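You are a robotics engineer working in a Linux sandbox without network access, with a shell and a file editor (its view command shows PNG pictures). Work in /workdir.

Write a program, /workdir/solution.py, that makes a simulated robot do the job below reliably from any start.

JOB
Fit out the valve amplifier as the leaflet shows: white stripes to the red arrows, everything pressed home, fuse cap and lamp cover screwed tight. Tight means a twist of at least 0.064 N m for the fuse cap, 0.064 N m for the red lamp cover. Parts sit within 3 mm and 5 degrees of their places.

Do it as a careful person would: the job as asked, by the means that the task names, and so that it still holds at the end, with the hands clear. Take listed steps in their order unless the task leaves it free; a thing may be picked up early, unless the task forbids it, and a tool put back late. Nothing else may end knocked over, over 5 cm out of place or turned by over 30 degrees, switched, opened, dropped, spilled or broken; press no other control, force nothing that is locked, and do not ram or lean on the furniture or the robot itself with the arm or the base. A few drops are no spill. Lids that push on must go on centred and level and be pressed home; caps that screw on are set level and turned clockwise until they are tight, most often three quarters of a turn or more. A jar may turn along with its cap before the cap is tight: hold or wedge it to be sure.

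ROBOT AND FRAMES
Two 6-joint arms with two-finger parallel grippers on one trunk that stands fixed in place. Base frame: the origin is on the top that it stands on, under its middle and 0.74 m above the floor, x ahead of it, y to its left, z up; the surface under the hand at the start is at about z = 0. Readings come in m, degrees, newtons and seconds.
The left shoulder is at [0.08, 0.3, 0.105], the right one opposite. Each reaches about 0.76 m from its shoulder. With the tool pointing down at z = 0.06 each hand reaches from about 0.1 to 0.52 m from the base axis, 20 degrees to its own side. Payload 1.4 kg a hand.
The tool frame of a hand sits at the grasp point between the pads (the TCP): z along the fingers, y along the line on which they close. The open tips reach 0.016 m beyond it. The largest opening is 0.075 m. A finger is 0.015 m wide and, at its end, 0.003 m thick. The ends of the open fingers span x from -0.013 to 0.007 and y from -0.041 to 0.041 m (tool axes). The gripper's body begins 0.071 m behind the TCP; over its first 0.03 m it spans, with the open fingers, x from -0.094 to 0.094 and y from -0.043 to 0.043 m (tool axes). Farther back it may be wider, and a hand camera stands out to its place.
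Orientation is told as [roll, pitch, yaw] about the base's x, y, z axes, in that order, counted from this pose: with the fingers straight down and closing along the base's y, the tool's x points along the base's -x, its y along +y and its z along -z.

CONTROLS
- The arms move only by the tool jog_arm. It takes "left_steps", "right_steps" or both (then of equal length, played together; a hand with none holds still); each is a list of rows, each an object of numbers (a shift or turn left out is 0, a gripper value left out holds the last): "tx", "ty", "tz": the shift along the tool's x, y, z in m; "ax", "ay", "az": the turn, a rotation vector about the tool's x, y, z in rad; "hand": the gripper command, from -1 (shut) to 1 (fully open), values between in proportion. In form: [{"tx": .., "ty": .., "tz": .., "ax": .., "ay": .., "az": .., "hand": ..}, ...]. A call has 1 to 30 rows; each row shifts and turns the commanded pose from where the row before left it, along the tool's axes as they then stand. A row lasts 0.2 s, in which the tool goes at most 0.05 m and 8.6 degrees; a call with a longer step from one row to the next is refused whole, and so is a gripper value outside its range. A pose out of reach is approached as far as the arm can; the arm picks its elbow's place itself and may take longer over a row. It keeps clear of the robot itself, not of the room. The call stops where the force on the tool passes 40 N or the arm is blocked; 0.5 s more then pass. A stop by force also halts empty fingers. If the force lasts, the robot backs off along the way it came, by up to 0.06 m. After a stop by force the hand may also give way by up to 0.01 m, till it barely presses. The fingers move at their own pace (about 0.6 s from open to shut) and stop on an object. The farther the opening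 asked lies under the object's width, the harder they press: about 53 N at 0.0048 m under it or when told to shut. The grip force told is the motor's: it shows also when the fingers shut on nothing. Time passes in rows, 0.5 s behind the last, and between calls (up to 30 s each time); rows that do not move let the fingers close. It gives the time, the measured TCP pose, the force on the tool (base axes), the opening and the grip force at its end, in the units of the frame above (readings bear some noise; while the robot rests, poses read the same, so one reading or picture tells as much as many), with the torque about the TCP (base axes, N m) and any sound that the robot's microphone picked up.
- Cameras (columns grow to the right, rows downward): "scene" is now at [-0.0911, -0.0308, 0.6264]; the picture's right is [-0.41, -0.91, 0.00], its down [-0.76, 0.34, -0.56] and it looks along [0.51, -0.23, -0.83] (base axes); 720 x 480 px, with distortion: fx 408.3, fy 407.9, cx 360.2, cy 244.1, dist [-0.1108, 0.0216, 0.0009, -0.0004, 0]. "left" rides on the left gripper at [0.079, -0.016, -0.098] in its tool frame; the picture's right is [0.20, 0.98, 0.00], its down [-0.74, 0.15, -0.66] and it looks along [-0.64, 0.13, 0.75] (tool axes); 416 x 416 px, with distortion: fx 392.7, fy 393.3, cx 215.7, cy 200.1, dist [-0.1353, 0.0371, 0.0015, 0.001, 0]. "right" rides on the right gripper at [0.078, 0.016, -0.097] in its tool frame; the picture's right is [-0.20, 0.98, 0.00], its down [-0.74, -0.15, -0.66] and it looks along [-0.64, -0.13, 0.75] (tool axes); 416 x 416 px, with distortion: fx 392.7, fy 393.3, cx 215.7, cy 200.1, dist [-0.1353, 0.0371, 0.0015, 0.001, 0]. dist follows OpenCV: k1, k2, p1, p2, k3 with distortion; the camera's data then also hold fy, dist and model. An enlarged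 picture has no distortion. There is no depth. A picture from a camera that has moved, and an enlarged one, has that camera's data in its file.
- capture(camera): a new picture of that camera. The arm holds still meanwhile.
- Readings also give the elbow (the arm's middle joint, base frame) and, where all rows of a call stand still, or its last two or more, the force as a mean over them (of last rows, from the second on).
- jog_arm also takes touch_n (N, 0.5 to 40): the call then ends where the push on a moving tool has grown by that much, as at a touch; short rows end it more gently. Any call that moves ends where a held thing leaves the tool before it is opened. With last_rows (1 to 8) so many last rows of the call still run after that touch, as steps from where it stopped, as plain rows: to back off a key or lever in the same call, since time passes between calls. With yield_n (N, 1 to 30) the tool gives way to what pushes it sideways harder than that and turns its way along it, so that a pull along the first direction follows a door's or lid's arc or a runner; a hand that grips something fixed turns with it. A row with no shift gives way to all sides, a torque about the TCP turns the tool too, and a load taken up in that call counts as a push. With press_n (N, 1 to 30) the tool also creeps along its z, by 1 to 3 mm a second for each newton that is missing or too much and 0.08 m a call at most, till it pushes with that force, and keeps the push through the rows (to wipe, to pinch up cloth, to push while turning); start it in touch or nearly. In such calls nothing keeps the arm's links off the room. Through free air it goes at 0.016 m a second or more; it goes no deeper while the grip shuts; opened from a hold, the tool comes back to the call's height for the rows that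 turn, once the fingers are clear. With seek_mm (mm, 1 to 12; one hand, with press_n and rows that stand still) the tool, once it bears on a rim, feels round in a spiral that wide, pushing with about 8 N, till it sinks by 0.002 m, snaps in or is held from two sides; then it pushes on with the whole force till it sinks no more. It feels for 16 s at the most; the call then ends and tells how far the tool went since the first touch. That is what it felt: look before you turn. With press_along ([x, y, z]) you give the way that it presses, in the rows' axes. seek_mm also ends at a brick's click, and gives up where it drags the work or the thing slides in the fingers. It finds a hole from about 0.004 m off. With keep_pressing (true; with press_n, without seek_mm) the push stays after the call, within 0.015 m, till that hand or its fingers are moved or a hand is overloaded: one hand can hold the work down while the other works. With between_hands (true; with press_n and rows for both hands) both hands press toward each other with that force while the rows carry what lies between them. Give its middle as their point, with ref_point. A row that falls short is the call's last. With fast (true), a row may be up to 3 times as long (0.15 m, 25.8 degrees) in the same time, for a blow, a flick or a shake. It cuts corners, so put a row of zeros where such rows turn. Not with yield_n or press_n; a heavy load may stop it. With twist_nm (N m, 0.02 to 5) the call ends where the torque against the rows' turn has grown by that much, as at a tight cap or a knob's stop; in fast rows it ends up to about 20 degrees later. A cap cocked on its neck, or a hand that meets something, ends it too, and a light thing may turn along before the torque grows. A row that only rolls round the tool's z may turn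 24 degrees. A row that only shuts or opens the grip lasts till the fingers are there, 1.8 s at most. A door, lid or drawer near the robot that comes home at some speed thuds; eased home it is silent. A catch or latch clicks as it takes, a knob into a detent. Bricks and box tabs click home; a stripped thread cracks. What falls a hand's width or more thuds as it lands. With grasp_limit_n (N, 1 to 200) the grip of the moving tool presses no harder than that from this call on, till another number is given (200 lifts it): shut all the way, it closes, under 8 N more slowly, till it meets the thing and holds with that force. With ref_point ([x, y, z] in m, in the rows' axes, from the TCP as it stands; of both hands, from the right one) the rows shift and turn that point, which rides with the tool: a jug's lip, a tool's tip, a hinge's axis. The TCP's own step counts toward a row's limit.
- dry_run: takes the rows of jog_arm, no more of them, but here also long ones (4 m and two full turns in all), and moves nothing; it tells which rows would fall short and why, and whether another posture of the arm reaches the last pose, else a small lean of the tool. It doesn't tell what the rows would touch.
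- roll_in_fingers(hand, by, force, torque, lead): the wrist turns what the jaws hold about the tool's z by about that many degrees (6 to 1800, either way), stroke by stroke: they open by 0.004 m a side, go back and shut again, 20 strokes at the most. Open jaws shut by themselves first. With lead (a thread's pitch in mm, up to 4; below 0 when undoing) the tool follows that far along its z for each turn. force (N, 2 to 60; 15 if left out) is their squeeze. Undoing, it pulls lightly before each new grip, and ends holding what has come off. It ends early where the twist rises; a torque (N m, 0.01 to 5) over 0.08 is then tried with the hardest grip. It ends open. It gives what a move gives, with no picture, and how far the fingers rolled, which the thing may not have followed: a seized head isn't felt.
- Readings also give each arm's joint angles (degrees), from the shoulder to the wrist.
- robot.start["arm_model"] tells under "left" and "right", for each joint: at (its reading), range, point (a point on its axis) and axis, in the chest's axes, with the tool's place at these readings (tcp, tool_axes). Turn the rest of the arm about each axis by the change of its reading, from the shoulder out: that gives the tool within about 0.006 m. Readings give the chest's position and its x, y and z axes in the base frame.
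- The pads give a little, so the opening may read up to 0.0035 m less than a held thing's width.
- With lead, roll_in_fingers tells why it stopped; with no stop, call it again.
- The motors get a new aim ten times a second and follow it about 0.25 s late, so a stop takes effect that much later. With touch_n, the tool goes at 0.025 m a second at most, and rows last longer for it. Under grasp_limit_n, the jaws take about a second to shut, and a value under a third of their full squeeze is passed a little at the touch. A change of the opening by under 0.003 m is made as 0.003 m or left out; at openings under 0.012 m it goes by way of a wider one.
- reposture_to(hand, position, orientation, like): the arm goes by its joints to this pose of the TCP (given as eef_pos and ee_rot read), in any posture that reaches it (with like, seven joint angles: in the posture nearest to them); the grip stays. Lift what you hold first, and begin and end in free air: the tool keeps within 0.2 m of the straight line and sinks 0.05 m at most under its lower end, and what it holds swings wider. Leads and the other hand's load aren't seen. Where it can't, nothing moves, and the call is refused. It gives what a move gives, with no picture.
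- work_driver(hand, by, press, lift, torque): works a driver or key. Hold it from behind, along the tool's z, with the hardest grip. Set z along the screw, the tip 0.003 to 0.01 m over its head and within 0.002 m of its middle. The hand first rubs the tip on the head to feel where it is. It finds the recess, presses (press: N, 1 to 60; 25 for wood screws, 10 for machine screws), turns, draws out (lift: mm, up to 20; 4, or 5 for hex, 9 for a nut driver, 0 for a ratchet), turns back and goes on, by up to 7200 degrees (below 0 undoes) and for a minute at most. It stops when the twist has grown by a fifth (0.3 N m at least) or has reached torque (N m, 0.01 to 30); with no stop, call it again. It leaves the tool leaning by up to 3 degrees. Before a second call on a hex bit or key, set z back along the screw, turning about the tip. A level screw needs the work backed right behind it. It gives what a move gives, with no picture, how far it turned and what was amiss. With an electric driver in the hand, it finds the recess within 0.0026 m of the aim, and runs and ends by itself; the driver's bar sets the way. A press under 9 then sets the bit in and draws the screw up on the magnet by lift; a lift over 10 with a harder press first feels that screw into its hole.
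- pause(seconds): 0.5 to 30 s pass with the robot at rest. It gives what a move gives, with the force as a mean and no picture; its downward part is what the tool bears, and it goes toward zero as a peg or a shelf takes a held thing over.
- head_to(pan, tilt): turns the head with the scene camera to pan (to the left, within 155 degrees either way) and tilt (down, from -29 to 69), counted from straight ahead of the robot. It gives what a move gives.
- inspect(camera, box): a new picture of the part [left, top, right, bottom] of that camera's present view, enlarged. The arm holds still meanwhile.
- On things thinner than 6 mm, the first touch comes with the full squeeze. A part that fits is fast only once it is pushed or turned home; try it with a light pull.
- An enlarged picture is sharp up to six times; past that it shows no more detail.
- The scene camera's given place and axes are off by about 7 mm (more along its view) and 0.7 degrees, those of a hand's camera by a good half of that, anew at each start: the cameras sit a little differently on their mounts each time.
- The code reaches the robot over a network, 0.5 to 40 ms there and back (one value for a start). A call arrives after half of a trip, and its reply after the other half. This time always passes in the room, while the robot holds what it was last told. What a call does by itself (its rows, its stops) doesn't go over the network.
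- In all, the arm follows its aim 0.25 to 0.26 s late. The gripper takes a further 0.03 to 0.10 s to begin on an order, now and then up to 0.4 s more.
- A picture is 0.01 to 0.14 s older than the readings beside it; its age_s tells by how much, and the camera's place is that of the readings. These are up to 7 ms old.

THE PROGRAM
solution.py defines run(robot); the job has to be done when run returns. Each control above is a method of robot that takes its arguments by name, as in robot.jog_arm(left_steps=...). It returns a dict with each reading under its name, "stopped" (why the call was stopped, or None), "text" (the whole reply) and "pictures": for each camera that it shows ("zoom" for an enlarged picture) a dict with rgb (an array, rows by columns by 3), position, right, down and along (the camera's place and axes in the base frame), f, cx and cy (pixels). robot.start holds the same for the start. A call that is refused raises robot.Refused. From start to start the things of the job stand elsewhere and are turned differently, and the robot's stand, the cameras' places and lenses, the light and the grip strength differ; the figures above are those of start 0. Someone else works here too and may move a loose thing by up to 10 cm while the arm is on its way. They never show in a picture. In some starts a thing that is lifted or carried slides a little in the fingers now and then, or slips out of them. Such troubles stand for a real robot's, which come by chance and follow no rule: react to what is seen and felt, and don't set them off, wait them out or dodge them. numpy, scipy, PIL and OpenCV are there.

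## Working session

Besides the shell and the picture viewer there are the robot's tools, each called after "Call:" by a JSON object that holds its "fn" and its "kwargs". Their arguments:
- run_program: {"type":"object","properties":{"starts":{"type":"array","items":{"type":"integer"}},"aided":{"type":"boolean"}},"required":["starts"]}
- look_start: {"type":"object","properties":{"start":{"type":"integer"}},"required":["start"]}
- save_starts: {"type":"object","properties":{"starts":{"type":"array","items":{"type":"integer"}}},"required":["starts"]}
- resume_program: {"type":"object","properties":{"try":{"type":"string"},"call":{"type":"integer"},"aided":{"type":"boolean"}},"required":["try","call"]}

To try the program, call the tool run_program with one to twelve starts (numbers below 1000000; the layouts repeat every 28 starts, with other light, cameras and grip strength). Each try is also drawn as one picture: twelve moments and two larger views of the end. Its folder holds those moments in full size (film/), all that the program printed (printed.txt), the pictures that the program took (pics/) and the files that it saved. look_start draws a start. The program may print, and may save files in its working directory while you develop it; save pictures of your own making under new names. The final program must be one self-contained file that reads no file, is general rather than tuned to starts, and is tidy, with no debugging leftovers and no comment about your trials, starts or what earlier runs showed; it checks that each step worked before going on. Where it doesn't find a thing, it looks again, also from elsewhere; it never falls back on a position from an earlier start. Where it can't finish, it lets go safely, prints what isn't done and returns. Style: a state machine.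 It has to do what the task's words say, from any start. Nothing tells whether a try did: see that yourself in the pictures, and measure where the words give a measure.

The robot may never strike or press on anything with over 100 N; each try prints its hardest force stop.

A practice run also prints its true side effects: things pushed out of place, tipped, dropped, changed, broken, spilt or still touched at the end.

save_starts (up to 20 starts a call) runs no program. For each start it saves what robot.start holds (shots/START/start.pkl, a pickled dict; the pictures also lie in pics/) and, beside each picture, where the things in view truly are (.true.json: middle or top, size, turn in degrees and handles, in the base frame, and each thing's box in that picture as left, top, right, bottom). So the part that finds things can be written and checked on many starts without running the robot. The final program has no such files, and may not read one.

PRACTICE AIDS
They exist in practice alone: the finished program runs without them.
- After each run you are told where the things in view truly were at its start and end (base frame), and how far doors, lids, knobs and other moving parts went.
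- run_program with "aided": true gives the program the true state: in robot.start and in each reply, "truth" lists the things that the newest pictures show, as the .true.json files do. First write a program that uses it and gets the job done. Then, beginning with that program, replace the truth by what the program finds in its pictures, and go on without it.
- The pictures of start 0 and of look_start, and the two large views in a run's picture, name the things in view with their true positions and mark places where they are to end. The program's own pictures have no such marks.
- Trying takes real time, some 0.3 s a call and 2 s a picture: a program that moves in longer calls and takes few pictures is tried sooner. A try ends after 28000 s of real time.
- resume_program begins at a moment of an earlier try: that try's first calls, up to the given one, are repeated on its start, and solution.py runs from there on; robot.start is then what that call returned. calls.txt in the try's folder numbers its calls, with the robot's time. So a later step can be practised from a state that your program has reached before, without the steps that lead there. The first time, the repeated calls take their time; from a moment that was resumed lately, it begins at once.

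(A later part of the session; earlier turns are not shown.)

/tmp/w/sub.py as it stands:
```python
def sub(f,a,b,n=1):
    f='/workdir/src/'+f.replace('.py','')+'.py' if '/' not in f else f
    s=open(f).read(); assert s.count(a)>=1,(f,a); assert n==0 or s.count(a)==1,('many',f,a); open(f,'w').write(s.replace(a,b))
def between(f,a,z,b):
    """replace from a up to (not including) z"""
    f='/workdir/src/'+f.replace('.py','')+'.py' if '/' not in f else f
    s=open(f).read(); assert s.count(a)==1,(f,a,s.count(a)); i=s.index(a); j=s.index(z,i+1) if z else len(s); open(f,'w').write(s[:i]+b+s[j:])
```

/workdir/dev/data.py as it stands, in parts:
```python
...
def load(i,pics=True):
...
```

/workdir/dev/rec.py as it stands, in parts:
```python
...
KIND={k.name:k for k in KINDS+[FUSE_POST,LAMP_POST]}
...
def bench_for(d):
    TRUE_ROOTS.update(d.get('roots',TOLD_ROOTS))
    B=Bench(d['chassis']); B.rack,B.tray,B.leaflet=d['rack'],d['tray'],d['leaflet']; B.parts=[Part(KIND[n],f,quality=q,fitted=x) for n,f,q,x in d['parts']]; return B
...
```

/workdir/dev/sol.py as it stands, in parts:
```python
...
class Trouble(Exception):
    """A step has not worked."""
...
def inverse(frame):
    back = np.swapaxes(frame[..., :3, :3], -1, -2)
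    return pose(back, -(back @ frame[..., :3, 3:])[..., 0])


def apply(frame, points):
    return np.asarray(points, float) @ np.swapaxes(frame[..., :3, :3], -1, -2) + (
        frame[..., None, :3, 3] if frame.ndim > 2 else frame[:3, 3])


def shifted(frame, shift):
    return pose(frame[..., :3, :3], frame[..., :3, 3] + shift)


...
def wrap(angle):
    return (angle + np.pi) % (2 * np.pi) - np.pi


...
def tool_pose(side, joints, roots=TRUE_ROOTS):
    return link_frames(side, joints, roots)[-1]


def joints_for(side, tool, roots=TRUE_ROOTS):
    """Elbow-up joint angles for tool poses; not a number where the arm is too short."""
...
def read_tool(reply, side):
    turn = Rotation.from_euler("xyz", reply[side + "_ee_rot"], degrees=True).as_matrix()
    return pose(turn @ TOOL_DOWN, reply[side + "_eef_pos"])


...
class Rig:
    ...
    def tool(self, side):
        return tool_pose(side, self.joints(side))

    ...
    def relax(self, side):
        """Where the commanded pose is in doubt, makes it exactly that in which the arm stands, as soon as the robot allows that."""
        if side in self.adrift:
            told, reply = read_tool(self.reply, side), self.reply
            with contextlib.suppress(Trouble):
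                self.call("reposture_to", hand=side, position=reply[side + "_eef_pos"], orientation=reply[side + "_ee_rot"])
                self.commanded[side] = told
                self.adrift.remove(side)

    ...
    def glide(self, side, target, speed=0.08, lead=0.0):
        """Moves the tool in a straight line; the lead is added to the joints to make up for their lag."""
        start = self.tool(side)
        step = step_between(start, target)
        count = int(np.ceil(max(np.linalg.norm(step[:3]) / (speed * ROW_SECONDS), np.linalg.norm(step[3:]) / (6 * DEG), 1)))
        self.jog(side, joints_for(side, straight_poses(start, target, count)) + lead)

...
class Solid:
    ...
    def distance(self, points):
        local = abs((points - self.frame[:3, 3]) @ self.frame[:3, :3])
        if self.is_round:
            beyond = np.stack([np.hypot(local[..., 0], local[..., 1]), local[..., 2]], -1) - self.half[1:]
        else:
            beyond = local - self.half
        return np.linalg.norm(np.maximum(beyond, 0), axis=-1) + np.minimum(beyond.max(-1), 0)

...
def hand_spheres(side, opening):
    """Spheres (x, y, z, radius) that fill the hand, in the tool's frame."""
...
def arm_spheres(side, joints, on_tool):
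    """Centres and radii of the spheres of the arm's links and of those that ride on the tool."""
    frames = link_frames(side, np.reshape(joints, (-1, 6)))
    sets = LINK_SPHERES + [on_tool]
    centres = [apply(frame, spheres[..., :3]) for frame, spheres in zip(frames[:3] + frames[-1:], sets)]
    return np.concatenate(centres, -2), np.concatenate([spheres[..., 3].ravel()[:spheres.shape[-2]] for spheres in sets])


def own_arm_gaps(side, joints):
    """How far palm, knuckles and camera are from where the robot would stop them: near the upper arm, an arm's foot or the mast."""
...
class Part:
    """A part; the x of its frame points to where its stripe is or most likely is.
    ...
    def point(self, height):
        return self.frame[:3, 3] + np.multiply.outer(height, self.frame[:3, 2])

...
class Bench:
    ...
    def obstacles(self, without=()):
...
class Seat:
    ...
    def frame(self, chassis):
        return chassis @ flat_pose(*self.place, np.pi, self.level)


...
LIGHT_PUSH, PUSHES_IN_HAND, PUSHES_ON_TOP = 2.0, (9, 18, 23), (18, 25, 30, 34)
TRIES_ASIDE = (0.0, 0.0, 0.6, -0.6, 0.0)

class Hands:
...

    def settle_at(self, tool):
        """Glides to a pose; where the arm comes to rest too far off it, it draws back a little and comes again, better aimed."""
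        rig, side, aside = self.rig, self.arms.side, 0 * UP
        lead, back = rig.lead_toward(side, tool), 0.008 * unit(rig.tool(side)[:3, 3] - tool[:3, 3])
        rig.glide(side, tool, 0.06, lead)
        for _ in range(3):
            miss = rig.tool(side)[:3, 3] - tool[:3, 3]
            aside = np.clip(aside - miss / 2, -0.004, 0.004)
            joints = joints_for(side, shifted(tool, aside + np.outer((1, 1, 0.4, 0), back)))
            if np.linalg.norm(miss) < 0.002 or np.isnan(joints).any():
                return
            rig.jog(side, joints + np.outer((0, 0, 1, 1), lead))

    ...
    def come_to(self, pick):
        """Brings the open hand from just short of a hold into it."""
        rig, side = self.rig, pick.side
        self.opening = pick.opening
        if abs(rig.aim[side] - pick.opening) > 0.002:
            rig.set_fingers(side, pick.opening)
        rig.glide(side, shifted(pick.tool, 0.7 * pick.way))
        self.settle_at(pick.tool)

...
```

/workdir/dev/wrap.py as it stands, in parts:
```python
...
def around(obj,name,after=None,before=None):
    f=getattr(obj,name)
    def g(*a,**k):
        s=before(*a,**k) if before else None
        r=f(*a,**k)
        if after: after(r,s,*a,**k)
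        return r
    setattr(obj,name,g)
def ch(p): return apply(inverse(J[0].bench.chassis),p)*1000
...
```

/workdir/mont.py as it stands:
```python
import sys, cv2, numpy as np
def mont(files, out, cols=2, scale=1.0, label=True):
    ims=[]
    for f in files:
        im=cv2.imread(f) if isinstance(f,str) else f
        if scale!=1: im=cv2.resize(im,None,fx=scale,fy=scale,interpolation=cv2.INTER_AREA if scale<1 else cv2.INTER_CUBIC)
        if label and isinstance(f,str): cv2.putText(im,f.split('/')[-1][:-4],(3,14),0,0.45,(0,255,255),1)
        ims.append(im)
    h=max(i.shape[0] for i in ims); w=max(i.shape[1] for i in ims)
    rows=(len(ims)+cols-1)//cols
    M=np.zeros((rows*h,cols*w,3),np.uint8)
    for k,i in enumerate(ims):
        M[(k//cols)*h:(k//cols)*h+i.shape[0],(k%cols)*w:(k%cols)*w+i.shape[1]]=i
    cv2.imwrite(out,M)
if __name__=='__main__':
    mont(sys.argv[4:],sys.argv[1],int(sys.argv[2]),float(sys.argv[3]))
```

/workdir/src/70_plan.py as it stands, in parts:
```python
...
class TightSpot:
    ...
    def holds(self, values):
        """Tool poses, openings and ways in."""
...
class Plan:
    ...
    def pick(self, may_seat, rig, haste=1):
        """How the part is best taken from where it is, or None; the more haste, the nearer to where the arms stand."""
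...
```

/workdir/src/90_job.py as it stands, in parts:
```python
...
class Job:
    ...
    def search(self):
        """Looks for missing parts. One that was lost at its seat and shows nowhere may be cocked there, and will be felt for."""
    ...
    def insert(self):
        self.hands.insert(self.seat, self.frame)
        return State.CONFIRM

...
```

```bash
cd /workdir; cat src/40_space.py | sed -n '1,110p'; grep -n "" runs/044_start100/calls.txt | awk '$0 ~ / 12(5[5-9]|6[0-5])\./' | cut -c1-200 | head -20; head -5 runs/044_start100/calls.txt
```

```text
# ----------------------------------------------------------------------------
# Obstacles, the arm's own shape, and routes between postures
# ----------------------------------------------------------------------------

FAR, FLOOR_GIVE = 0.06, 0.002
TIP_Z, FINGER_EDGE_X = 0.016, 0.007


@dataclass
class Solid:
    """A box, or a cylinder round its z, given by the pose of its middle and its half sizes."""

    frame: np.ndarray
    half: np.ndarray
    is_round: bool = False

    def distance(self, points):
        local = abs((points - self.frame[:3, 3]) @ self.frame[:3, :3])
        if self.is_round:
            beyond = np.stack([np.hypot(local[..., 0], local[..., 1]), local[..., 2]], -1) - self.half[1:]
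        else:
            beyond = local - self.half
        return np.linalg.norm(np.maximum(beyond, 0), axis=-1) + np.minimum(beyond.max(-1), 0)

    def corners(self):
        if self.is_round:
            outline = [(np.cos(a), np.sin(a), z) for a in np.arange(16) * np.pi / 8 for z in (-1, 1)]
        else:
            outline = list(itertools.product((-1, 1), repeat=3))
        return apply(self.frame, outline * self.half)


def box(frame, low, high):
    return Solid(frame @ pose(place=np.add(low, high) / 2), np.subtract(high, low) / 2)


def cylinder(frame, radius, bottom, top, centre=(0.0, 0.0)):
    return Solid(frame @ pose(place=(*centre, (bottom + top) / 2)), np.array([radius, radius, (top - bottom) / 2]), True)


def rod(start, end, radius):
    return cylinder(along_axis(np.subtract(end, start), start), radius, 0, np.linalg.norm(np.subtract(end, start)))


def gaps(solids, centres, radii, floor=True):
    """The least distance, up to FAR, between the solids and each set of spheres."""
    flat, radii = centres.reshape(-1, 3), np.broadcast_to(radii, centres.shape[:-1]).ravel()
    least = np.minimum(flat[:, 2] - radii + FLOOR_GIVE, FAR) if floor else np.full(len(flat), FAR)
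    x, y, z = np.ascontiguousarray(flat.T)
    low, high, reach = flat.min(0, initial=np.inf), flat.max(0, initial=-np.inf), radii + FAR
    for solid in solids:
        middle, extent = solid.frame[:3, 3], abs(solid.frame[:3, :3]) @ solid.half
        if np.all((middle + extent + 2 * FAR > low) & (middle - extent - 2 * FAR < high)):
            near = np.flatnonzero((abs(x - middle[0]) < extent[0] + reach) & (abs(y - middle[1]) < extent[1] + reach)
                                  & (abs(z - middle[2]) < extent[2] + reach))
            least[near] = np.minimum(least[near], solid.distance(flat[near]) - radii[near])
    return least.reshape(centres.shape[:-1]).min(-1)


def finger_back(z):
    """How far the finger's slanted edge reaches along the tool's x."""
    return np.interp(z, (-0.058, -0.04, TIP_Z), (-0.095, -0.058, -0.007))


def finger_thickness(z):
    return np.interp(z, (-0.058, -0.02, TIP_Z), (0.028, 0.012, 0.003))


def hand_spheres(side, opening):
    """Spheres (x, y, z, radius) that fill the hand, in the tool's frame."""
    spheres = []
    for z in (0.0145, 0.008, 0.0, -0.01, -0.022, -0.036, -0.052):
        thickness = finger_thickness(z)
        radius = min(thickness / 2, 0.006)
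        for x in np.linspace(FINGER_EDGE_X - radius, finger_back(z) + radius, 2 if z > 0 else 3 if z > -0.03 else 4):
            for out in {radius, thickness - radius}:
                spheres += [(x, sign * (opening / 2 + out), z, radius) for sign in (-1, 1)]
    spheres += [(x, y, -0.076, 0.016) for x in (-0.084, -0.059, -0.034, -0.009) for y in (-0.031, 0, 0.031)]
    spheres += [(-0.044, 0, z, 0.032) for z in (-0.11, -0.145)] + [(-0.085, 0, -0.102, 0.018)]
    spheres += [(x, -0.016 * SIDES[side] * (x + 0.02) / 0.1, -0.122, 0.01) for x in (0.0, 0.025, 0.05)]
    return np.array(spheres + [(0.085, -0.016 * SIDES[side], -0.109, 0.022)])


LINK_SPHERES = [np.array(spheres) for spheres in (
    [(0, 0, 0.18, 0.048), (0, 0, UPPER_ARM, 0.06)],
    [(0.03, 0, 0.05, 0.058)] + [(x, 0, 0.06, 0.042) for x in (0.09, 0.15, 0.2)],
    [(0, 0, 0, 0.045), (0.05, 0, -0.02, 0.04), (0.06, 0, -0.065, 0.045), (0, 0, -WRIST_DROP, 0.036)])]
KEEP_OFF = [(rod(start, end, 0), distances) for start, end, distances in (
    ((0.06, 0.3, 0), (0.06, 0.3, 0.105), (0.139, 0, 0.082)), ((0.06, 0.22, -0.02), (0.06, 0.38, -0.02), (0.142, 0, 0.087)),
    ((0.06, -0.3, 0), (0.06, -0.3, 0.105), (0.139, 0, 0.082)), ((0.06, -0.22, -0.02), (0.06, -0.38, -0.02), (0.142, 0.163, 0.087)),
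    ((0, 0, -0.1), (0, 0, 0), (0.147, 0, 0)), ((0, 0, 0.15), (-0.1, 0, 0.57), (0, 0.095, 0)))]


def arm_spheres(side, joints, on_tool):
    """Centres and radii of the spheres of the arm's links and of those that ride on the tool."""
    frames = link_frames(side, np.reshape(joints, (-1, 6)))
    sets = LINK_SPHERES + [on_tool]
    centres = [apply(frame, spheres[..., :3]) for frame, spheres in zip(frames[:3] + frames[-1:], sets)]
    return np.concatenate(centres, -2), np.concatenate([spheres[..., 3].ravel()[:spheres.shape[-2]] for spheres in sets])


def own_arm_gaps(side, joints):
    """How far palm, knuckles and camera are from where the robot would stop them: near the upper arm, an arm's foot or the mast."""
    upper, *_, tool = link_frames(side, np.reshape(joints, (-1, 6)), TOLD_ROOTS)
    points = [(-0.035, 0, -0.055), (-0.01, 0, -0.08), (0.085, -0.016 * SIDES[side], -0.109)]
    least = rod((0, 0, 0), (0, 0, UPPER_ARM), 0).distance(apply(inverse(upper) @ tool, points)) - (0.11, 0, 0.062)
    points = apply(tool, points) * (1, SIDES[side], 1)
    for bar, keep_off in KEEP_OFF:
        least = np.minimum(least, bar.distance(points) - keep_off)
920:920 1256.6 s jog_arm
921:921 1256.6 s capture
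922:922 1256.7 s inspect
923:923 1257.6 s jog_arm
924:924 1258.8 s jog_arm
925:925 1260.2 s jog_arm
926:926 1261.5 s jog_arm
927:927 1262.9 s jog_arm
928:928 1264.0 s jog_arm
929:929 1264.9 s jog_arm
1 2.9 s jog_arm
2 5.6 s jog_arm
3 6.7 s head_to
4 6.8 s capture
5 6.8 s inspect
```

```bash
cd /workdir/dev; cat > /tmp/w/blk.py <<'E'
import sys; sys.path.insert(0,'/workdir/dev')
from rec import *
np.set_printoptions(precision=0,suppress=True,linewidth=220)
def show(run,n):
    d=pickle.load(open(f'/workdir/runs/{run}/m/{n:03d}.pkl','rb')); B=bench_for(d); side=d['pic']['camera']
    part=Part(KIND[d['kind']],d['frame']); j=d['joints'][side]; tool=tool_pose(side,j); ch=lambda v:apply(inverse(B.chassis),v)*1000
    tip=apply(tool,[0,0,.011]); goal=part.point(part.kind.holds[-1]*MM) if part.stands else part.middle
    print(run,n,side,'joints',j/DEG,'tip',ch(tip),'goal',ch(goal),'z',tool[:3,2]*100,'x',tool[:3,0]*100,'width',d['width'][side])
    S=B.obstacles()
    for share in (0,.3,.6,1):
        t=shifted(tool,share*(goal-tip)); jj=joints_for(side,t); c,r=arm_spheres(side,jj,hand_spheres(side,d['width'][side])); c=c[0]
        D=np.array([s.distance(c)-r for s in S]); o=[]
        for k in np.argsort(D.min(1))[:3]:
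            i=np.argmin(D[k]); o.append('gap %.0f solid@%s half %s sphere(tool) %s'%(D[k,i]*1000,ch(S[k].frame[:3,3]),S[k].half*1000,apply(inverse(t),c[i])*1000))
        print(' ',share,'own',own_arm_gaps(side,jj)*1000,*o,sep='\n      ')
show('044_start100',145); show('044_start100',227); show('044_start109',177)
E
python /tmp/w/blk.py
```

```text
044_start100 145 right joints [-22.  42.  59.  71.  84. -36.] tip [ 121. -194.   59.] goal [ 123. -197.   19.] z [ 17.   5. -98.] x [-95. -25. -17.] width 0.0192
 
      0
      own
      [156.]
      gap 9 solid@[  64. -137.   62.] half [22. 44. 62.] sphere(tool) [  1.  29. -52.]
      gap 13 solid@[  4.  -2. -22.] half [ 95. 190.  78.] sphere(tool) [ 4. 12.  8.]
      gap 46 solid@[ 148. -152.    9.] half [10. 10. 12.] sphere(tool) [-7. 11. 15.]
 
      0.3
      own
      [164.]
      gap 7 solid@[  64. -137.   62.] half [22. 44. 62.] sphere(tool) [ -9.  31. -76.]
      gap 11 solid@[  4.  -2. -22.] half [ 95. 190.  78.] sphere(tool) [ 4. 13.  0.]
      gap 37 solid@[ 148. -152.    9.] half [10. 10. 12.] sphere(tool) [-7. 11. 15.]
 
      0.6
      own
      [171.]
      gap 6 solid@[  64. -137.   62.] half [22. 44. 62.] sphere(tool) [ -9.  31. -76.]
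      gap 9 solid@[  4.  -2. -22.] half [ 95. 190.  78.] sphere(tool) [  2.  14. -10.]
      gap 27 solid@[  21. -296.  -46.] half [124.  70.  54.] sphere(tool) [  5. -11.  15.]
 
      1
      own
      [180.]
      gap 7 solid@[  64. -137.   62.] half [22. 44. 62.] sphere(tool) [ -9.  31. -76.]
      gap 8 solid@[  4.  -2. -22.] half [ 95. 190.  78.] sphere(tool) [  1.  22. -36.]
      gap 16 solid@[  21. -296.  -46.] half [124.  70.  54.] sphere(tool) [  5. -11.  14.]
044_start100 227 right joints [-32. -23. 136.  64.  88. 102.] tip [-108.  -81.   59.] goal [-124.  -78.   11.] z [   7.   -1. -100.] x [70. 71.  4.] width 0.0334
 
      0
      own
      [38.]
      gap -0 solid@[  4.  -2. -22.] half [ 95. 190.  78.] sphere(tool) [ 5. 18. 14.]
      gap 15 solid@[-63. -86.  87.] half [10. 10.  9.] sphere(tool) [  1.  24. -22.]
      gap 16 solid@[-64. -86.  38.] half [10. 10. 38.] sphere(tool) [ 3. 20. -0.]
 
      0.3
      own
      [33.]
      gap 2 solid@[  4.  -2. -22.] half [ 95. 190.  78.] sphere(tool) [ 3. 20.  0.]
      gap 18 solid@[-63. -86.  87.] half [10. 10.  9.] sphere(tool) [  1.  29. -36.]
      gap 20 solid@[-64. -86.  38.] half [10. 10. 38.] sphere(tool) [  1.  24. -22.]
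 
      0.6
      own
      [28.]
      gap 7 solid@[  4.  -2. -22.] half [ 95. 190.  78.] sphere(tool) [  2.  21. -10.]
      gap 20 solid@[-63. -86.  87.] half [10. 10.  9.] sphere(tool) [  1.  36. -52.]
      gap 22 solid@[-64. -86.  38.] half [10. 10. 38.] sphere(tool) [  1.  29. -36.]
 
      1
      own
      [22.]
      gap 9 solid@[  4.  -2. -22.] half [ 95. 190.  78.] sphere(tool) [  1.  29. -36.]
      gap 26 solid@[-63. -86.  87.] half [10. 10.  9.] sphere(tool) [  1.  36. -52.]
      gap 26 solid@[-64. -86.  38.] half [10. 10. 38.] sphere(tool) [  1.  36. -52.]
044_start109 177 right joints [-105.    3.  135.   54.   58.   70.] tip [-209. -339.   35.] goal [-184. -340.    8.] z [ 57.   2. -82.] x [82.  3. 57.] width 0.03
 
      0
      own
      [23.]
      gap 57 solid@[  -0. -602.  750.] half [1000.   97.  750.] sphere(tool) [ -60.   58. -174.]
      gap 88 solid@[-274. -119.  -49.] half [ 39. 104.  51.] sphere(tool) [-77. -34. -52.]
      gap 97 solid@[-274. -119.   70.] half [47. 47. 70.] sphere(tool) [  75. -192. -241.]
 
      0.3
      own
      [20.]
      gap 56 solid@[  -0. -602.  750.] half [1000.   97.  750.] sphere(tool) [ -58.   59. -174.]
      gap 85 solid@[-274. -119.  -49.] half [ 39. 104.  51.] sphere(tool) [-77. -34. -52.]
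      gap 92 solid@[  21. -301.  -46.] half [124.  70.  54.] sphere(tool) [ 5. 17. 14.]
 
      0.6
      own
      [18.]
      gap 55 solid@[  -0. -602.  750.] half [1000.   97.  750.] sphere(tool) [ -55.   59. -174.]
      gap 83 solid@[-274. -119.  -49.] half [ 39. 104.  51.] sphere(tool) [-84. -31. -76.]
      gap 83 solid@[  21. -301.  -46.] half [124.  70.  54.] sphere(tool) [ 5. 17. 14.]
 
      1
      own
      [16.]
      gap 54 solid@[  -0. -602.  750.] half [1000.   97.  750.] sphere(tool) [ -52.   60. -174.]
      gap 73 solid@[  21. -301.  -46.] half [124.  70.  54.] sphere(tool) [ 5. 17. 15.]
      gap 80 solid@[-274. -119.  -49.] half [ 39. 104.  51.] sphere(tool) [-84. -31. -76.]
```

```bash
cd /workdir; sed -n '761,768p' runs/044_start109/log.txt | cut -c1-200; grep -h "take w" runs/04[024]_start*/log.txt | sed 's/.*miss \[\([^]]*\)\].*/\1/' | python -c "
import sys,numpy as np
m=np.array([[float(x) for x in l.split()] for l in sys.stdin]); n=np.linalg.norm(m,axis=1); print(len(n),np.percentile(n,[50,90,99]),np.sort(n)[-14:].round(1))"
grep -h "settled in" runs/04[024]_start*/log.txt | sed 's/.*\[\([^]]*\)\].*/\1/' | python -c "
import sys,numpy as np
m=np.array([[float(x) for x in l.split()] for l in sys.stdin]); n=np.linalg.norm(m,axis=1); print(len(n),np.percentile(n,[50,90,99]),m[np.argsort(n)[-14:]].round(1))"
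rm -f /tmp/a.png; python mont.py /tmp/a.png 3 0.5 runs/044_start109/m/17[678].jpg runs/044_start109/film/*0[89]*.png 2>/dev/null || python mont.py /tmp/a.png 3 0.5 runs/044_start109/m/17[678].jpg; sed -n '90,140p' dev/wrap.py | cut -c1-260
```

```text
1452    check #178 q 0.90 moved [-0.1 -0.2  1.3] stripe 0 or 1 
1456    check #179 q 0.58 moved [ 2.6  1.  -2.4] stripe 0 or 1 
1456    level -2.0 -> [-0.  -0.   0.8]
1456 approach cpu 2.0 
1461    take w 16.0 miss [ 1.   1.3 -0.6] F [-0.8 -1.  -0.1] toolz [ 74.9   2.7 -66.1] lean 45
1462    inhand #180 q 0.63 reg 0 stripe 1 d [ 0.   1.2 -0.1] [-0.1  0.  -0. ] foot [-193.1 -337.1   34. ] 
1462 grasp cpu 0.2 
1470 carry cpu 2.2 -> stand [-44.2 288.1  22. ] toolz [ 70.8   0.4 -70.6]
1299 [1.39283883 2.22934968 4.30024452] [4.3 4.4 4.4 4.5 4.5 4.7 4.7 4.9 5.1 7.4 7.6 7.6 8.5 8.9]
626 [1.43527001 2.26935687 7.56836127] [[ 3.5  0.2  1.6]
 [ 0.9 -0.8 -3.9]
 [-0.7 -0.3  4.3]
 [-0.2  1.7  5.1]
 [ 0.9  0.5  5.6]
 [-0.7  0.2  6.3]
 [ 0.  -0.1  7. ]
 [-0.4 -3.1  7.1]
 [-0.5  3.   7.2]
 [-0.5  0.   8. ]
 [-6.2  0.6 13.9]
 [ 6.8 -1.  14.4]
 [ 8.2 -0.4 13.8]
 [-0.6  1.4 26. ]]
    def looked(r,s,eyes,target=None,level=None):
        part=eyes.arms.held; d=step_between(s,eyes.arms.grip)
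        L('   inhand',shot('hand',r,part,prior=rig.tool(eyes.arms.side)@s,level=level),'q %.2f'%Q['held'],'reg',Q['reg'],'stripe',int(Q.get('stripe',0)),'d',d[:3]*1000,d[3:]/DEG,'foot',ch(part.frame[:3,3]),vs(part))
    around(Eyes,'look_in_hand',looked,lambda eyes,*a,**k:eyes.arms.grip.copy())
    around(Eyes,'find_holder',lambda r,s,eyes,sight,kind,place:L('   holder',ch(r),'d',(r-place)*1000))
    around(sol,'rack_holes',lambda r,s,*a:Q.update(holes=len(r[0])))
    def racked(r,s,eyes,sight,doubt):
        B=job.bench; c=sight.picture.camera; d=(sight.picture.frame@inverse(s[1]))
        L('   rack',c,'n',Q['holes'],r,'el %.0f'%(np.arcsin(-sight.picture.frame[2,2])/DEG),'d',(B.rack[:2,3]-s[0][:2,3])*1000,'%.1f'%(heading((inverse(s[0])@B.rack)[:3,0])/DEG),'cam moved',(apply(d,B.rack[:3,3])-B.rack[:3,3])*1000,Rotation.from_matrix(d[:3,:3
    around(Eyes,'find_rack',racked,lambda eyes,sight,doubt:(job.bench.rack.copy(),sight.picture.frame.copy()))
    around(rig,'push',lambda r,s,side,point,force:L('   push',force,'foot',ch(apply(rig.tool(side),point)),'F',FO(side)))
    around(sol,'pinched',None,lambda *a:sys._getframe(2).f_code.co_name=='take' and L('   take w %.1f'%(rig.width(job.pick.side)*1000),'miss',(rig.tool(job.pick.side)-job.pick.tool)[:3,3]*1000,'F',FO(job.pick.side),'toolz',job.pick.tool[:3,2]*100,'lean %.0f'%(
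    around(Hands,'settle_at',lambda r,s,h,tool,*a:rig.reply['clock']-s>2.4 and L('   settled in %.1f s'%(rig.reply['clock']-s),(rig.tool(job.arms.side)-tool)[:3,3]*1000),lambda *a:rig.reply['clock'])
    around(sol,'fit_near',lambda r,s,sight,*a:Q.update(near=r,sight=sight))
    def tipped(r,s,sight,kind,frame):
        if sys._getframe(2).f_code.co_name=='find_seated':
            L('   tipped fit q %.2f tilt %.0f (plain %.2f)'%(r[1],np.arccos(abs(r[0][2,2]))/DEG,s[1])); Q['near']=r if r[1]>max(s[1]+.15,kind.least) else s
        elif r[1]>kind.least+.1: L('   tipped loose',kind.name,'q %.2f tilt %.0f'%(r[1],np.arccos(abs(r[0][2,2]))/DEG),ch(r[0][:3,3]))
    around(sol,'fit_tipped',tipped,lambda *a:Q.get('near'))
    def confirmed(r,s,eyes,part):
        f,m=Q['near']; x=''; p=Part(part.kind,f.copy())
        if part.kind.stripe: x='stripe %d %.1f'%(_fs(Q['sight'],p),wrap(heading(p.frame[:3,0])-heading(job.bench.chassis[:3,0])-np.pi)/DEG)
        t=truth_of(part)
        if t and part.kind.stripe: x+=' TRUEYAW %.1f'%(wrap(t[1]-heading(job.bench.chassis[:3,0]))/DEG)
        L('   CONFIRM',shot('confirm',Q['sight'],p,prior=part.frame),part.kind.name,'q %.2f'%m,'d',(f[:3,3]-part.frame[:3,3])*1000,'tilt %.1f'%(np.arccos(f[2,2])/DEG),vs(part),x)
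    around(Eyes,'find_seated',confirmed)
    foot=lambda:ch(apply(rig.tool(job.arms.side),job.arms.grip[:3,3]))
    around(Hands,'slide_in',lambda r,s,h,place,frame,way:L('   slide',way,'->',r,'foot',foot(),'aim',ch(frame[:3,3])))
    around(Hands,'lower_in',lambda r,s,h,place,frame,slack:L('   lower ->',r,'foot',foot(),'aim',ch(frame[:3,3])))
    around(Hands,'touch_rim',lambda r,s,h,place,frame:L('   touch_rim ->',r,'foot',foot(),'aim',ch(frame[:3,3])))
    around(Hands,'stir',None,lambda h,frame,height,radius:L('   stir %.1f from'%(radius*1000),foot(),'F',FO(job.arms.side)))
    around(Descent,'hover_at',lambda r,s,d,*a:L('   hover miss',d.miss()*1000))
    around(rig,'twist',lambda r,s,side:L('   twist %.2f'%r,'w %.1f'%(rig.width(side)*1000),'z %.1f'%(rig.tool(side)[2,3]*1000),'F',FO(side)))
    around(rig,'would_reach',lambda r,s,side,tool:r or L('   would not reach',side,own_arm_gaps(side,joints_for(side,tool))*1000))
    return job
def go(job):
    try: job.run()
    except Exception: L(traceback.format_exc()); print('CRASH')
    import resource; L('END real %.0f cpu %.0f rss %d'%(time.time()-_t,time.process_time(),resource.getrusage(0).ru_maxrss//1024))
def inject(job,what,kinds):
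    """practice-only faults: what in unseen/stripe/drop/dropmat/dropin"""
    left={k:2 if what=='unseen' else 1 for k in kinds}; rig=job.rig
    def due():
        if job.part and left.get(job.part.kind,0)>0: left[job.part.kind]-=1; L('INJECT',what); return True
    def drop():
        s=job.arms.side; rig.set_fingers(s,rig.width(s)+.012); rig.call('pause',seconds=1); rig.glide(s,shifted(rig.tool(s),.03*UP)); rig.set_fingers(s,0)
    if what in('unseen','stripe'):
        f=Eyes.find_seated
        def g(e,part):
            r=f(e,part)
            if what=='unseen': return None if due() else r
```

View /tmp/a.png

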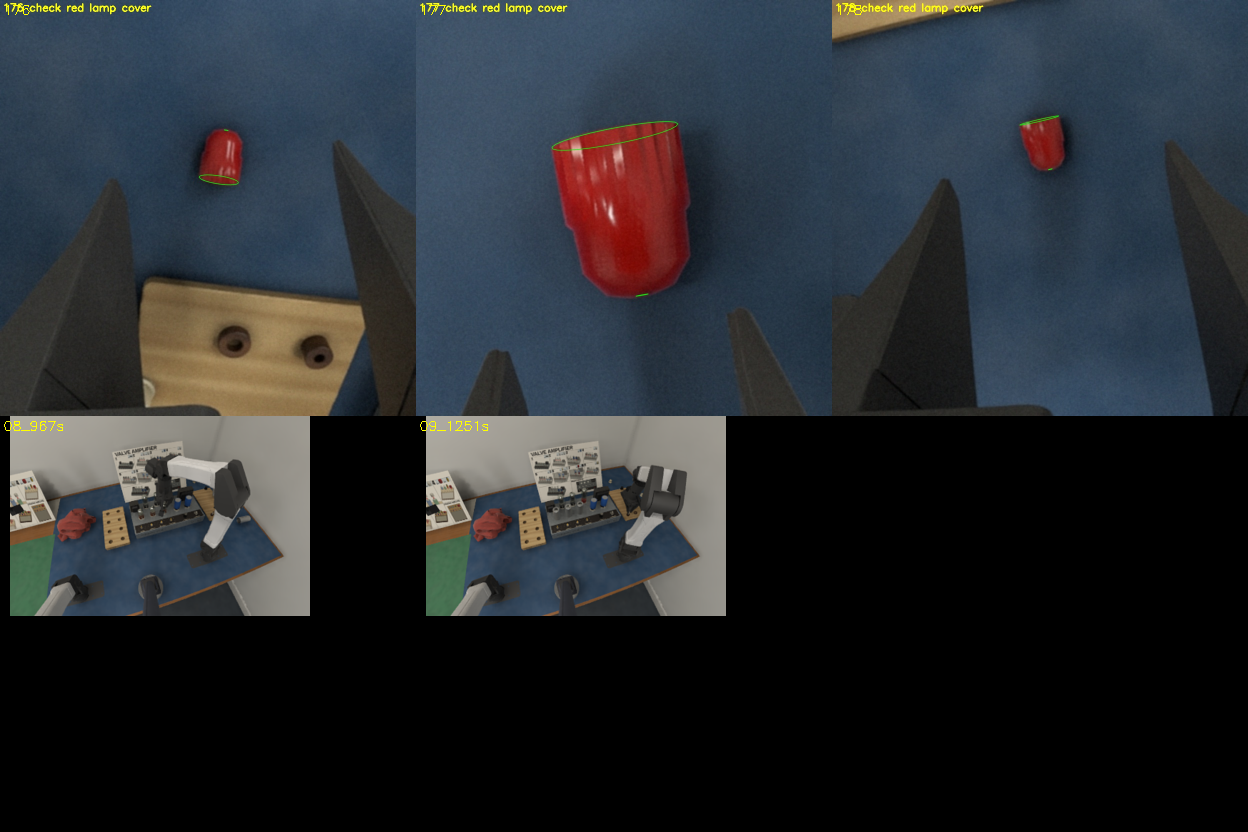

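```bash
cd /tmp/w; python - <<'E'
from sub import *
sub('85_hands',"""            miss = rig.tool(side)[:3, 3] - tool[:3, 3]
            aside =""","""            miss = self.miss_of(tool)
            aside =""")
sub('85_hands','''    def settle_at(self, tool):''','''    def miss_of(self, tool):
        """How far the hand has come to rest off a pose; it must not be so far that something holds it up."""
        miss = self.rig.tool(self.arms.side)[:3, 3] - tool[:3, 3]
        if np.linalg.norm(miss) > HELD_UP:
            raise Trouble("the hand is held up on its way")
        return miss

    def settle_at(self, tool):''')
sub('85_hands',"""        rig.glide(side, shifted(pick.tool, 0.7 * pick.way))
""","""        for tool in shifted(pick.tool, np.outer((0.8, 0.4), pick.way)):
            rig.glide(side, tool)
            self.miss_of(tool)
""")
sub('85_hands',"TRIES_ASIDE = (0.0, 0.0, 0.6, -0.6, 0.0)","TRIES_ASIDE, HELD_UP = (0.0, 0.0, 0.6, -0.6, 0.0), 0.011")
E
cd /workdir; for s in 108 111; do grep -n -B26 -A3 "no fuse cap is between" runs/044_start$s/log.txt | grep -v "search cpu" | cut -c1-190; echo ------; done | head -120
```

```text
789-1540    check #174 q 0.79 moved [-0.   2.6 -0.3] stripe 0 or 1 
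790-1543    check #175 q 0.67 moved [ 0.5 -0.5  0.5] stripe 0 or 1 
791-1543    level -2.1 -> [ 0.  -0.   0.8]
792-1543 approach cpu 0.7 
793-1549    settled in 5.1 s [2.2 1.2 0.3]
794-1550    take w 18.7 miss [2.9 0.5 1.3] F [-2.2  0.9 -0.5] toolz [ 40.7   0.  -91.3] lean 24
795-1551    inhand #176 q 0.75 reg 0 stripe 0 d [-0.7  0.3  1.4] [-0.1 -0.1  0. ] foot [ 219.1 -392.2   29.1] 
796-1551 grasp cpu 0.3 
797-1554 carry cpu 0.2 -> SEAT [-63.7 -86.   78. ] toolz [ 40.5  -0.1 -91.4]
798-1554    inhand #177 q 0.73 reg 0 stripe 0 d [-0.1 -0.1 -0.3] [ 0.  -0.1 -0. ] foot [-57.2 -84.5 106.9] 
799-1554    holder [-63.6 -85.5  55.5] d [0.1 0.5 0. ]
800-1556    inhand #178 q 0.71 reg 0 stripe 0 d [ 0.1 -0.1  0.3] [-0.   0.1 -0. ] foot [-58.5 -83.5 107.4] 
801-1556    holder [-63.4 -85.6  55.5] d [ 0.2 -0.1  0. ]
802-1557    inhand #179 q 0.73 reg 0 stripe 0 d [0.1 0.  0.1] [-0.  -0.1  0. ] foot [-58.7 -83.8 107.2] 
803-1557    holder [-63.4 -85.7  55.5] d [-0.  -0.2  0. ]
804-1563    hover miss [-1.1  0.8  1.1]
805-1570    hover miss [1.3 1.1 1.5]
806-1571    stir 3.1 from [-62.6 -86.1  77.6] F [ 1.3 -0.6 -0.6]
807-1578    push 8.0 foot [-62.5 -86.3  76.8] F [-4.9 -1.2  3.5]
808-1578    lower -> True foot [-62.5 -86.3  76.8] aim [-63.4 -85.7  78. ]
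809-1582 insert cpu 1.4 
810-1582    CONFIRM #180 fuse cap q 0.64 d [ 1.1 -0.7 -0.4] tilt 0.3  
811-1582 confirm cpu 0.3 
812-1582 choose cpu 0.0 
813-1586    CONFIRM #181 fuse cap q 0.76 d [-1.1  1.4  0.1] tilt 0.3  
814-1592    settled in 5.1 s [ 8.2 -0.4 13.8]
815:1594 TROUBLE in screw : no fuse cap is between the fingers
816-1596 recover cpu 0.0 
817-1599    CONFIRM #182 fuse cap q 0.72 d [ 0.6  0.7 -0.3] tilt 0.4  
818-1599 look_again cpu 0.5 
819-1599 choose cpu 0.0 
820-1602    CONFIRM #183 fuse cap q 0.69 d [ 0.4  0.9 -0.5] tilt 0.3  
821-1608    settled in 5.1 s [ 6.8 -1.  14.4]
822:1609 TROUBLE in screw : no fuse cap is between the fingers
823-1612 recover cpu 0.0 
824-1615    CONFIRM #184 fuse cap q 0.70 d [ 1.1  0.6 -0.6] tilt 0.2  
825-1615 look_again cpu 0.5 
------
741-1443    holder [-64.1 -86.4  55.5] d [-0.4 -0.4  0. ]
742-1444    inhand #182 q 0.60 reg 0 stripe 0 d [-0.   0.7  0.3] [-0.   0.1 -0. ] foot [-68.  -86.4 109.4] 
743-1444    holder [-63.1 -86.   55.5] d [1.  0.3 0. ]
744-1446    inhand #183 q 0.59 reg 0 stripe 0 d [ 0.2 -0.4 -0.2] [-0.  0. -0.] foot [-67.6 -86.2 109.3] 
745-1446    holder [-63.7 -85.7  55.5] d [-0.6  0.3  0. ]
746-1451    hover miss [-0.1 -0.2 -0.2]
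747-1458    hover miss [ 1.  -0.7  0.2]
748-1459    stir 3.1 from [-64.5 -85.8  79.7] F [ 1.4 -0.2  3.7]
749-1467    push 8.0 foot [-67.1 -85.9  79.6] F [-0.6 -0.1  4.9]
750-1467    stir 3.1 from [-67.1 -85.9  79.6] F [-0.6 -0.1  4.9]
751-1474    push 8.0 foot [-66.2 -85.1  79.6] F [ 1.8 -1.   5.4]
752-1474    lower -> False foot [-66.2 -85.1  79.6] aim [-63.7 -85.7  78. ]
753-1474    inhand #184 q 0.63 reg 0 stripe 0 d [-0.6 -0.9  0.9] [0.  0.3 0. ] foot [-67.  -84.3  80.5] 
754-1474    holder [-63.9 -86.5  55.5] d [-0.2 -0.8  0. ]
755-1480    hover miss [-0.1 -1.3  0.4]
756-1487    hover miss [-1.   0.1 -1.5]
757-1488    stir 3.1 from [-62.6 -86.3  77.7] F [ 1.  -1.   4.2]
758-1495    push 8.0 foot [-63.4 -86.3  77.7] F [ 2.1 -1.6  4.9]
759-1495    lower -> True foot [-63.4 -86.3  77.7] aim [-63.9 -86.5  78. ]
760-1499 insert cpu 2.1 
761-1499    tipped fit q 0.50 tilt 1 (plain 0.49)
762-1499    CONFIRM #185 fuse cap q 0.49 d [ 1.   0.1 -1. ] tilt 0.6  
763-1499 confirm cpu 0.4 
764-1499 choose cpu 0.0 
765-1503    CONFIRM #186 fuse cap q 0.68 d [-0.1  1.5 -0.7] tilt 0.4  
766-1510    settled in 5.1 s [-6.2  0.6 13.9]
767:1511 TROUBLE in screw : no fuse cap is between the fingers
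768-1513 recover cpu 0.0 
769-1515    CONFIRM #187 fuse cap q 0.69 d [ 0.8  0.5 -1.3] tilt 0.4  
770-1515 look_again cpu 0.4 
------
```

```bash
cd /workdir; grep -n -B32 -A14 "white fuse does not go home" runs/044_start108/log.txt | grep -v "search cpu" | cut -c1-170; echo ------;  grep -n -B8 -A6 "TROUBLE" runs/044_start101/log.txt | cut -c1-230; sed -n '/def put_down/,/def press_on_top/p' src/85_hands.py
```

```text
694-1354    push 9.0 foot [-2.8 13.2 54.5] F [-0.6 -0.2  6.8]
695-1356    push 18.0 foot [-3.9 14.5 52.4] F [ 2.9 -3.4 18.2]
696-1357    ! jog_arm heard: snap
697-1357    push 23.0 foot [-5.  15.8 48.7] F [ 2.1 -1.6 21.4]
698-1361 insert cpu 0.5 
699-1361    CONFIRM #154 valve shield q 0.63 d [-0.1  0.1  0.6] tilt 0.3  
700-1361 confirm cpu 0.3 
701-1361 choose cpu 0.3 === white fuse at [ -91.  -239.1   23.5] stands 1 may_seat 1 cost 0.7 right
702-1364    check #155 q 0.72 moved [-0.9 -3.6 -0.1] stripe 0 or 1 
703-1369    check #156 q 0.81 moved [0.9 0.9 0.1] stripe 0 or 1 
704-1369    level -0.6 -> [-0.  -0.   0.2]
705-1369 approach cpu 1.0 
706-1375    settled in 5.1 s [ 1.3  1.1 -0.1]
707-1376    take w 4.8 miss [ 1.3  1.1 -0.1] F [0.5 0.1 0.5] toolz [ 12.4   7.3 -99. ] lean 8
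708-1377    inhand #157 q 0.81 reg 0 stripe 0 d [ 0.5  0.  -0.2] [-0.3 -0.5  0. ] foot [ -85.4 -242.    30.5] 
709-1377 grasp cpu 0.3 
710-1380 carry cpu 0.2 -> SEAT [-63.7 -86.   63. ] toolz [ 13.8   5.  -98.9]
711-1380    inhand #158 q 0.75 reg 9 stripe 0 d [ 0.2  0.1 -0.3] [ 0.1 -0.  -0. ] foot [-58.5 -85.5 101.2] 
712-1380    holder [-63.4 -85.7  55.5] d [0.3 0.3 0. ]
713-1381    inhand #159 q 0.75 reg 9 stripe 0 d [ 0.3 -0.3  0. ] [-0.1  0.  -0. ] foot [-59.4 -85.2 100.1] 
714-1381    holder [-63.4 -85.9  55.5] d [-0.1 -0.1  0. ]
715-1388    hover miss [-1.9  1.9  0.4]
716-1392    push 4.0 foot [-64.1 -86.3  79.9] F [-0.1  1.7  2.9]
717-1394    push 6.0 foot [-64.  -86.3  79.7] F [-3.3 -0.4  4.5]
718-1394    slide [-0.9 -0.5  0. ] -> False foot [-64.  -86.3  79.7] aim [-63.4 -85.9  63. ]
719-1394    inhand #160 q 0.68 reg 7 stripe 0 d [-0.8  0.   1.3] [0.2 0.  0. ] foot [-65.2 -85.6  81. ] 
720-1394    holder [-63.4 -85.7  55.5] d [0.1 0.2 0. ]
721-1400    hover miss [1.  0.9 0.5]
722-1405    push 4.0 foot [-62.9 -85.6  72.1] F [-2.5 -0.2 -0.9]
723-1406    slide [ 0.9  0.5 -0. ] -> True foot [-63.  -85.7  67.8] aim [-63.4 -85.7  63. ]
724-1408    push 5 foot [-62.9 -86.   67.3] F [-5.4  0.3  1.6]
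725-1409    push 10 foot [-62.9 -86.1  66.8] F [-3.2 -0.4  4.9]
726:1409 TROUBLE in insert : the white fuse does not go home
727-1410 recover cpu 0.0 
728-1412 carry cpu 0.1 -> SEAT [-63.7 -86.   63. ] toolz [  2.9  12.3 -99.2]
729-1412    inhand #161 q 0.64 reg 22 stripe 0 d [ 0.1  0.7 -0.3] [ 0.8 -0.4 -0. ] foot [-55.6 -87.5  99.3] 
730-1412    holder [-63.7 -85.9  55.5] d [0.  0.1 0. ]
731-1414    inhand #162 q 0.65 reg 20 stripe 0 d [-0.  -0.2  0. ] [ 0.  -0.1 -0. ] foot [-58.1 -84.7  98.9] 
732-1414    holder [-63.6 -85.6  55.5] d [0.1 0.3 0. ]
733-1415    inhand #163 q 0.66 reg 20 stripe 0 d [0.2 0.5 0. ] [ 0.  -0.1 -0. ] foot [-57.8 -85.1  99. ] 
734-1415    holder [-63.6 -85.5  55.5] d [-0.   0.1  0. ]
735-1422    hover miss [ 0.7 -0.4 -0.5]
736-1427    push 4.0 foot [-61.6 -85.8  81. ] F [-2.2 -0.2  2.4]
737-1428    push 6.0 foot [-61.4 -86.   81. ] F [-2.3 -0.3  4.1]
738-1428    slide [-0.8 -0.6  0. ] -> False foot [-61.4 -86.   81. ] aim [-63.6 -85.5  63. ]
739-1428    inhand #164 q 0.83 reg 9 stripe 0 d [ 0.2 -0.3 -0.1] [ 0.2 -0.1 -0. ] foot [-61.5 -85.7  81. ] 
740-1428    holder [-63.7 -85.5  55.5] d [-0.1 -0.1  0. ]
------
263- 554 confirm cpu 0.3 
264- 554 choose cpu 2.4 === short valve at [-120.8   82.2   13.8] stands 0 may_seat 1 cost 3.0 right
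265- 560    check #63 q 0.48 moved [-0.7 -0.5  1.2] stripe 0 or 1 
266- 562    check #64 q 0.45 moved [0.1 0.  0.2] stripe 0 or 1 
267- 562    level 1.1 -> [ 0.   0.  -0.5]
268- 562 approach cpu 1.2 
269- 565    ! jog_arm right hand out of reach, approached as far as the arm can: row 3 (row 3: the arm would meet the robot's body; short by 0.008 m and 0.0 degrees)
270- 565      rows [[52, -30, 151, 23, 89, 1]]
271: 565 TROUBLE in grasp : a pose is out of the right arm's reach
272- 566    GET CLEAR [15.8] -> [39.9]
273- 568 recover cpu 0.0 
274- 568 search cpu 0.0 [] unseen 359
275- 568 choose cpu 2.4 === short valve at [-265.7  283.1   14.6] stands 0 may_seat 1 cost 3.4 right
276- 574    check #65 q 0.60 moved [ 1.3 -0.2  0.5] stripe 0 or 1 
277- 578    check #66 q 0.51 moved [-0.   0.2  1.1] stripe 0 or 1 
    def put_down(self, rest, frame):
        arms, part = self.arms, self.arms.held
        if isinstance(rest, Hole):
            frame = self.feed_in(rest, self.line_up(rest, frame))
        else:
            try:
                frame = self.line_up(rest, frame)
            except Mistaken:
                part.handled = part.oriented = False
            self.ease_to(shifted(frame, -0.0015 * UP) @ inverse(arms.grip))
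        self.make_sure_of_hold()
        arms.follow()
        part.move_to(frame[:3, 3], frame[:3, 2])
        part.examined, self.rig.heard = part.handled and frame[2, 2] > 0.99, ""
        self.let_go()

    def press_home(self, seat):
        """Pushes the part till it snaps in, as hard as fingers and wrist allow; or lightly to its level, if it does not snap.

        A shield is left to be pressed from the top, since one that is held may lever its valve loose.
        """
        rig, arms = self.rig, self.arms
        if seat.snaps:
            most = 4 * LIGHT_PUSH if seat.kind is SHIELD else rig.most_push(arms.side, arms.grip[:3, 3])
            for force in np.unique(np.minimum(PUSHES_IN_HAND, most)):
                if not rig.latches():
                    self.push(force)
            if rig.latches() < 0:
                raise Trouble(f"the {seat.kind.name} has loosened what is under it")
        elif not any(self.foot()[2] < seat.level + 0.002 or self.push(force) < seat.level + 0.003 for force in (5, 10)):
            raise Trouble(f"the {seat.kind.name} does not go home")

    def insert(self, seat, frame):
        part = self.arms.held
        frame = self.line_up(seat, frame)
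        if part.kind.stripe and not part.stripe_seen:
            raise Trouble(f"the stripe of the {part.kind.name} does not show")
        frame = self.feed_in(seat, frame)
        part.seat = seat
        self.press_home(seat)
        part.frame = frame
        self.let_go()
        part.frame = shifted(frame, -seat.drop * UP)

    def press_on_top(self, part, pick):
```

```bash
cd /workdir; cat /tmp/w/hm.py; for s in 108 111 107 110; do echo $s; grep -A1 "carry cpu.*SEAT" runs/044_start$s/log.txt | python -c "
import sys,re,numpy as np
np.set_printoptions(precision=0,suppress=True)
L=[l for l in sys.stdin if l[:2]!='--']; o=[]
for a,b in zip(L[::2],L[1::2]):
    try:
        s=np.array(re.search(r'SEAT \[([^]]*)',a)[1].split(),float); f=np.array(re.search(r'foot \[([^]]*)',b)[1].split(),float); d=np.array(re.search(r' d \[([^]]*)',b)[1].split(),float)
        o.append('%s:%s'%(a.split()[0],(f-s)[:2]))
    except Exception as e: pass
print(' '.join(o))"; done; grep -n "reposture\|out of reach" runs/044_start108/calls.txt runs/044_start108/log.txt | cut -c1-150 | head
```

```text
import re,glob,sys,numpy as np
np.set_printoptions(precision=1,suppress=True,linewidth=200)
for f in sorted(glob.glob('runs/%s_start*/log.txt'%sys.argv[1])):
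    side=None;D={'left':[],'right':[]}
    for l in open(f):
        m=re.search(r'=== (.*?) at .* (left|right)\s*$',l)
        if m: side=m.group(2)
        m=re.search(r'^\s*(\d+)\s+hover miss \[(.*?)\]',l)
        if m and side: D[side].append([float(m.group(1))]+[float(x) for x in m.group(2).split()])
    for s in D:
        a=np.array(D[s])
        if len(a)<4: continue
        out=[]
        for t in range(0,3200,400):
            k=(a[:,0]>=t)&(a[:,0]<t+400)
            if k.sum()>=3: out.append('%d:(%.1f %.1f %.1f)'%(t//100,*np.median(a[k,1:],0)))
        print(f[5:17],s[0],' '.join(out))
108
115:[-1.  0.] 227:[0. 2.] 300:[-4.  1.] 421:[-4. -2.] 583:[2. 0.] 617:[2. 1.] 680:[0. 4.] 814:[2. 4.] 871:[-1.  4.] 962:[0. 1.] 1078:[ 4. -1.] 1164:[5. 2.] 1195:[2. 2.] 1286:[ 7. -0.] 1320:[-3.  3.] 1380:[5. 0.] 1412:[ 8. -2.] 1521:[ 4. -2.] 1554:[6. 2.] 1738:[-2.  2.] 1855:[-1.  0.] 1897:[-0. -2.] 1944:[ 2. -1.] 1974:[-0. -0.]
111
155:[-1. -0.] 234:[-1.  2.] 296:[-3.  1.] 381:[-2. -0.] 525:[-4.  3.] 600:[-5.  2.] 672:[-3.  5.] 699:[-2.  4.] 841:[-4.  3.] 902:[-6.  3.] 1016:[-5.  2.] 1102:[-3.  2.] 1159:[-4.  2.] 1288:[-2.  2.] 1357:[-3.  3.] 1402:[-2.  1.] 1443:[-6. -1.] 1668:[-5.  4.] 1790:[-1.  2.] 1839:[-3. -1.] 1873:[-2. -0.] 1932:[-3.  0.]
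107
174:[-0.  0.] 263:[-6.  3.] 297:[-5.  4.] 555:[-3.  0.] 791:[ 1. -2.] 905:[-3.  2.] 938:[1. 0.] 1032:[ 1. -0.] 2214:[1. 2.] 2315:[-6. -0.] 2439:[-4. -2.] 2525:[ 1. -0.] 2595:[-1. -4.] 2626:[ 1. -1.] 2701:[ 1. -0.] 2818:[3. 1.] 2934:[ 2. -2.] 2971:[-1.  1.] 3008:[-2.  1.] 3044:[-1.  2.]
110
258:[-0. -1.] 398:[ 0. -1.] 473:[-2. -0.] 556:[-2. -2.] 642:[0. 1.] 715:[-1.  0.] 782:[-5.  0.] 899:[-1.  1.] 951:[-2. -0.] 1064:[-2.  1.] 1157:[-2.  1.] 1202:[ 1. -0.] 1227:[-2. -0.] 1249:[-2.  1.] 1381:[-1.  1.] 1505:[-1. -0.] 1554:[-1. -1.] 1587:[-1.  1.] 1624:[-1.  1.]
runs/044_start108/calls.txt:359:359 476.4 s reposture_to
runs/044_start108/calls.txt:1324:1324 1699.5 s reposture_to
runs/044_start108/calls.txt:1421:1421 1829.8 s reposture_to
runs/044_start108/calls.txt:1427:1427 1838.7 s reposture_to
```

```bash
cd /tmp/w; python - <<'E'
from sub import *
sub('30_rig','''position=reply[side + "_eef_pos"], orientation=reply[side + "_ee_rot"])''','''position=reply[side + "_eef_pos"], orientation=reply[side + "_ee_rot"],
                          like=reply[side + "_joint angles"])''')
sub('/workdir/dev/wrap.py',"    return job\ndef go(job):",'''    def relaxed(r,s,side):
        if s is None: return
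        d=(read_tool(rig.reply,side)-s[0])[:3,3]*1000; dt=rig.reply['clock']-s[1]
        if side in rig.adrift: L('   RESYNC REFUSED')
        elif abs(s[2]).max()>4 or abs(d).max()>1.5 or dt>1: L('   resync off',s[2],'moved',d,'%.1fs'%dt)
    around(rig,'relax',relaxed,lambda side:(read_tool(rig.reply,side),rig.reply['clock'],(read_tool(rig.reply,side)-rig.commanded[side])[:3,3]*1000) if side in rig.adrift else None)
    around(Hands,'shove',lambda r,s,h,part,pick,stroke:L('   shoved',stroke*1000,'to',ch(part.middle),'F',FO(pick.side)))
    around(Hands,'miss_of',None,lambda h,tool:np.linalg.norm((rig.tool(job.arms.side)-tool)[:3,3])>.005 and L('   way miss',(rig.tool(job.arms.side)-tool)[:3,3]*1000,'F',FO(job.arms.side)))
    return job
def go(job):''')
E
cd /workdir; cat dev/w_all.py; cat build.sh
```

```text
import sys; sys.path.insert(0,'/workdir/dev')
from wrap import *
SUB={}
def run(robot):
    n=int(os.getcwd().split('start')[-1])
    sol.MOST_SETBACKS=12 if n in SUB else 25; LIMIT[0]=420 if n in SUB else 3300
    go(harness(robot,steps=SUB.get(n)))
#!/bin/bash
# build.sh            -> pure solution.py ;  build.sh dev/xxx.py -> dev wrapper as solution.py
cd /workdir; cat src/*.py > dev/sol.py
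if [ -n "$1" ]; then cp $1 solution.py; else cp dev/sol.py solution.py; fi
```

```bash
cd /workdir; sed -i 's/^SUB=.*/SUB={97:[3],105:[4,5]}/; s/420 if n in SUB/900 if n in SUB/' dev/w_all.py; ./build.sh dev/w_all.py
```

```text
(no output)
```

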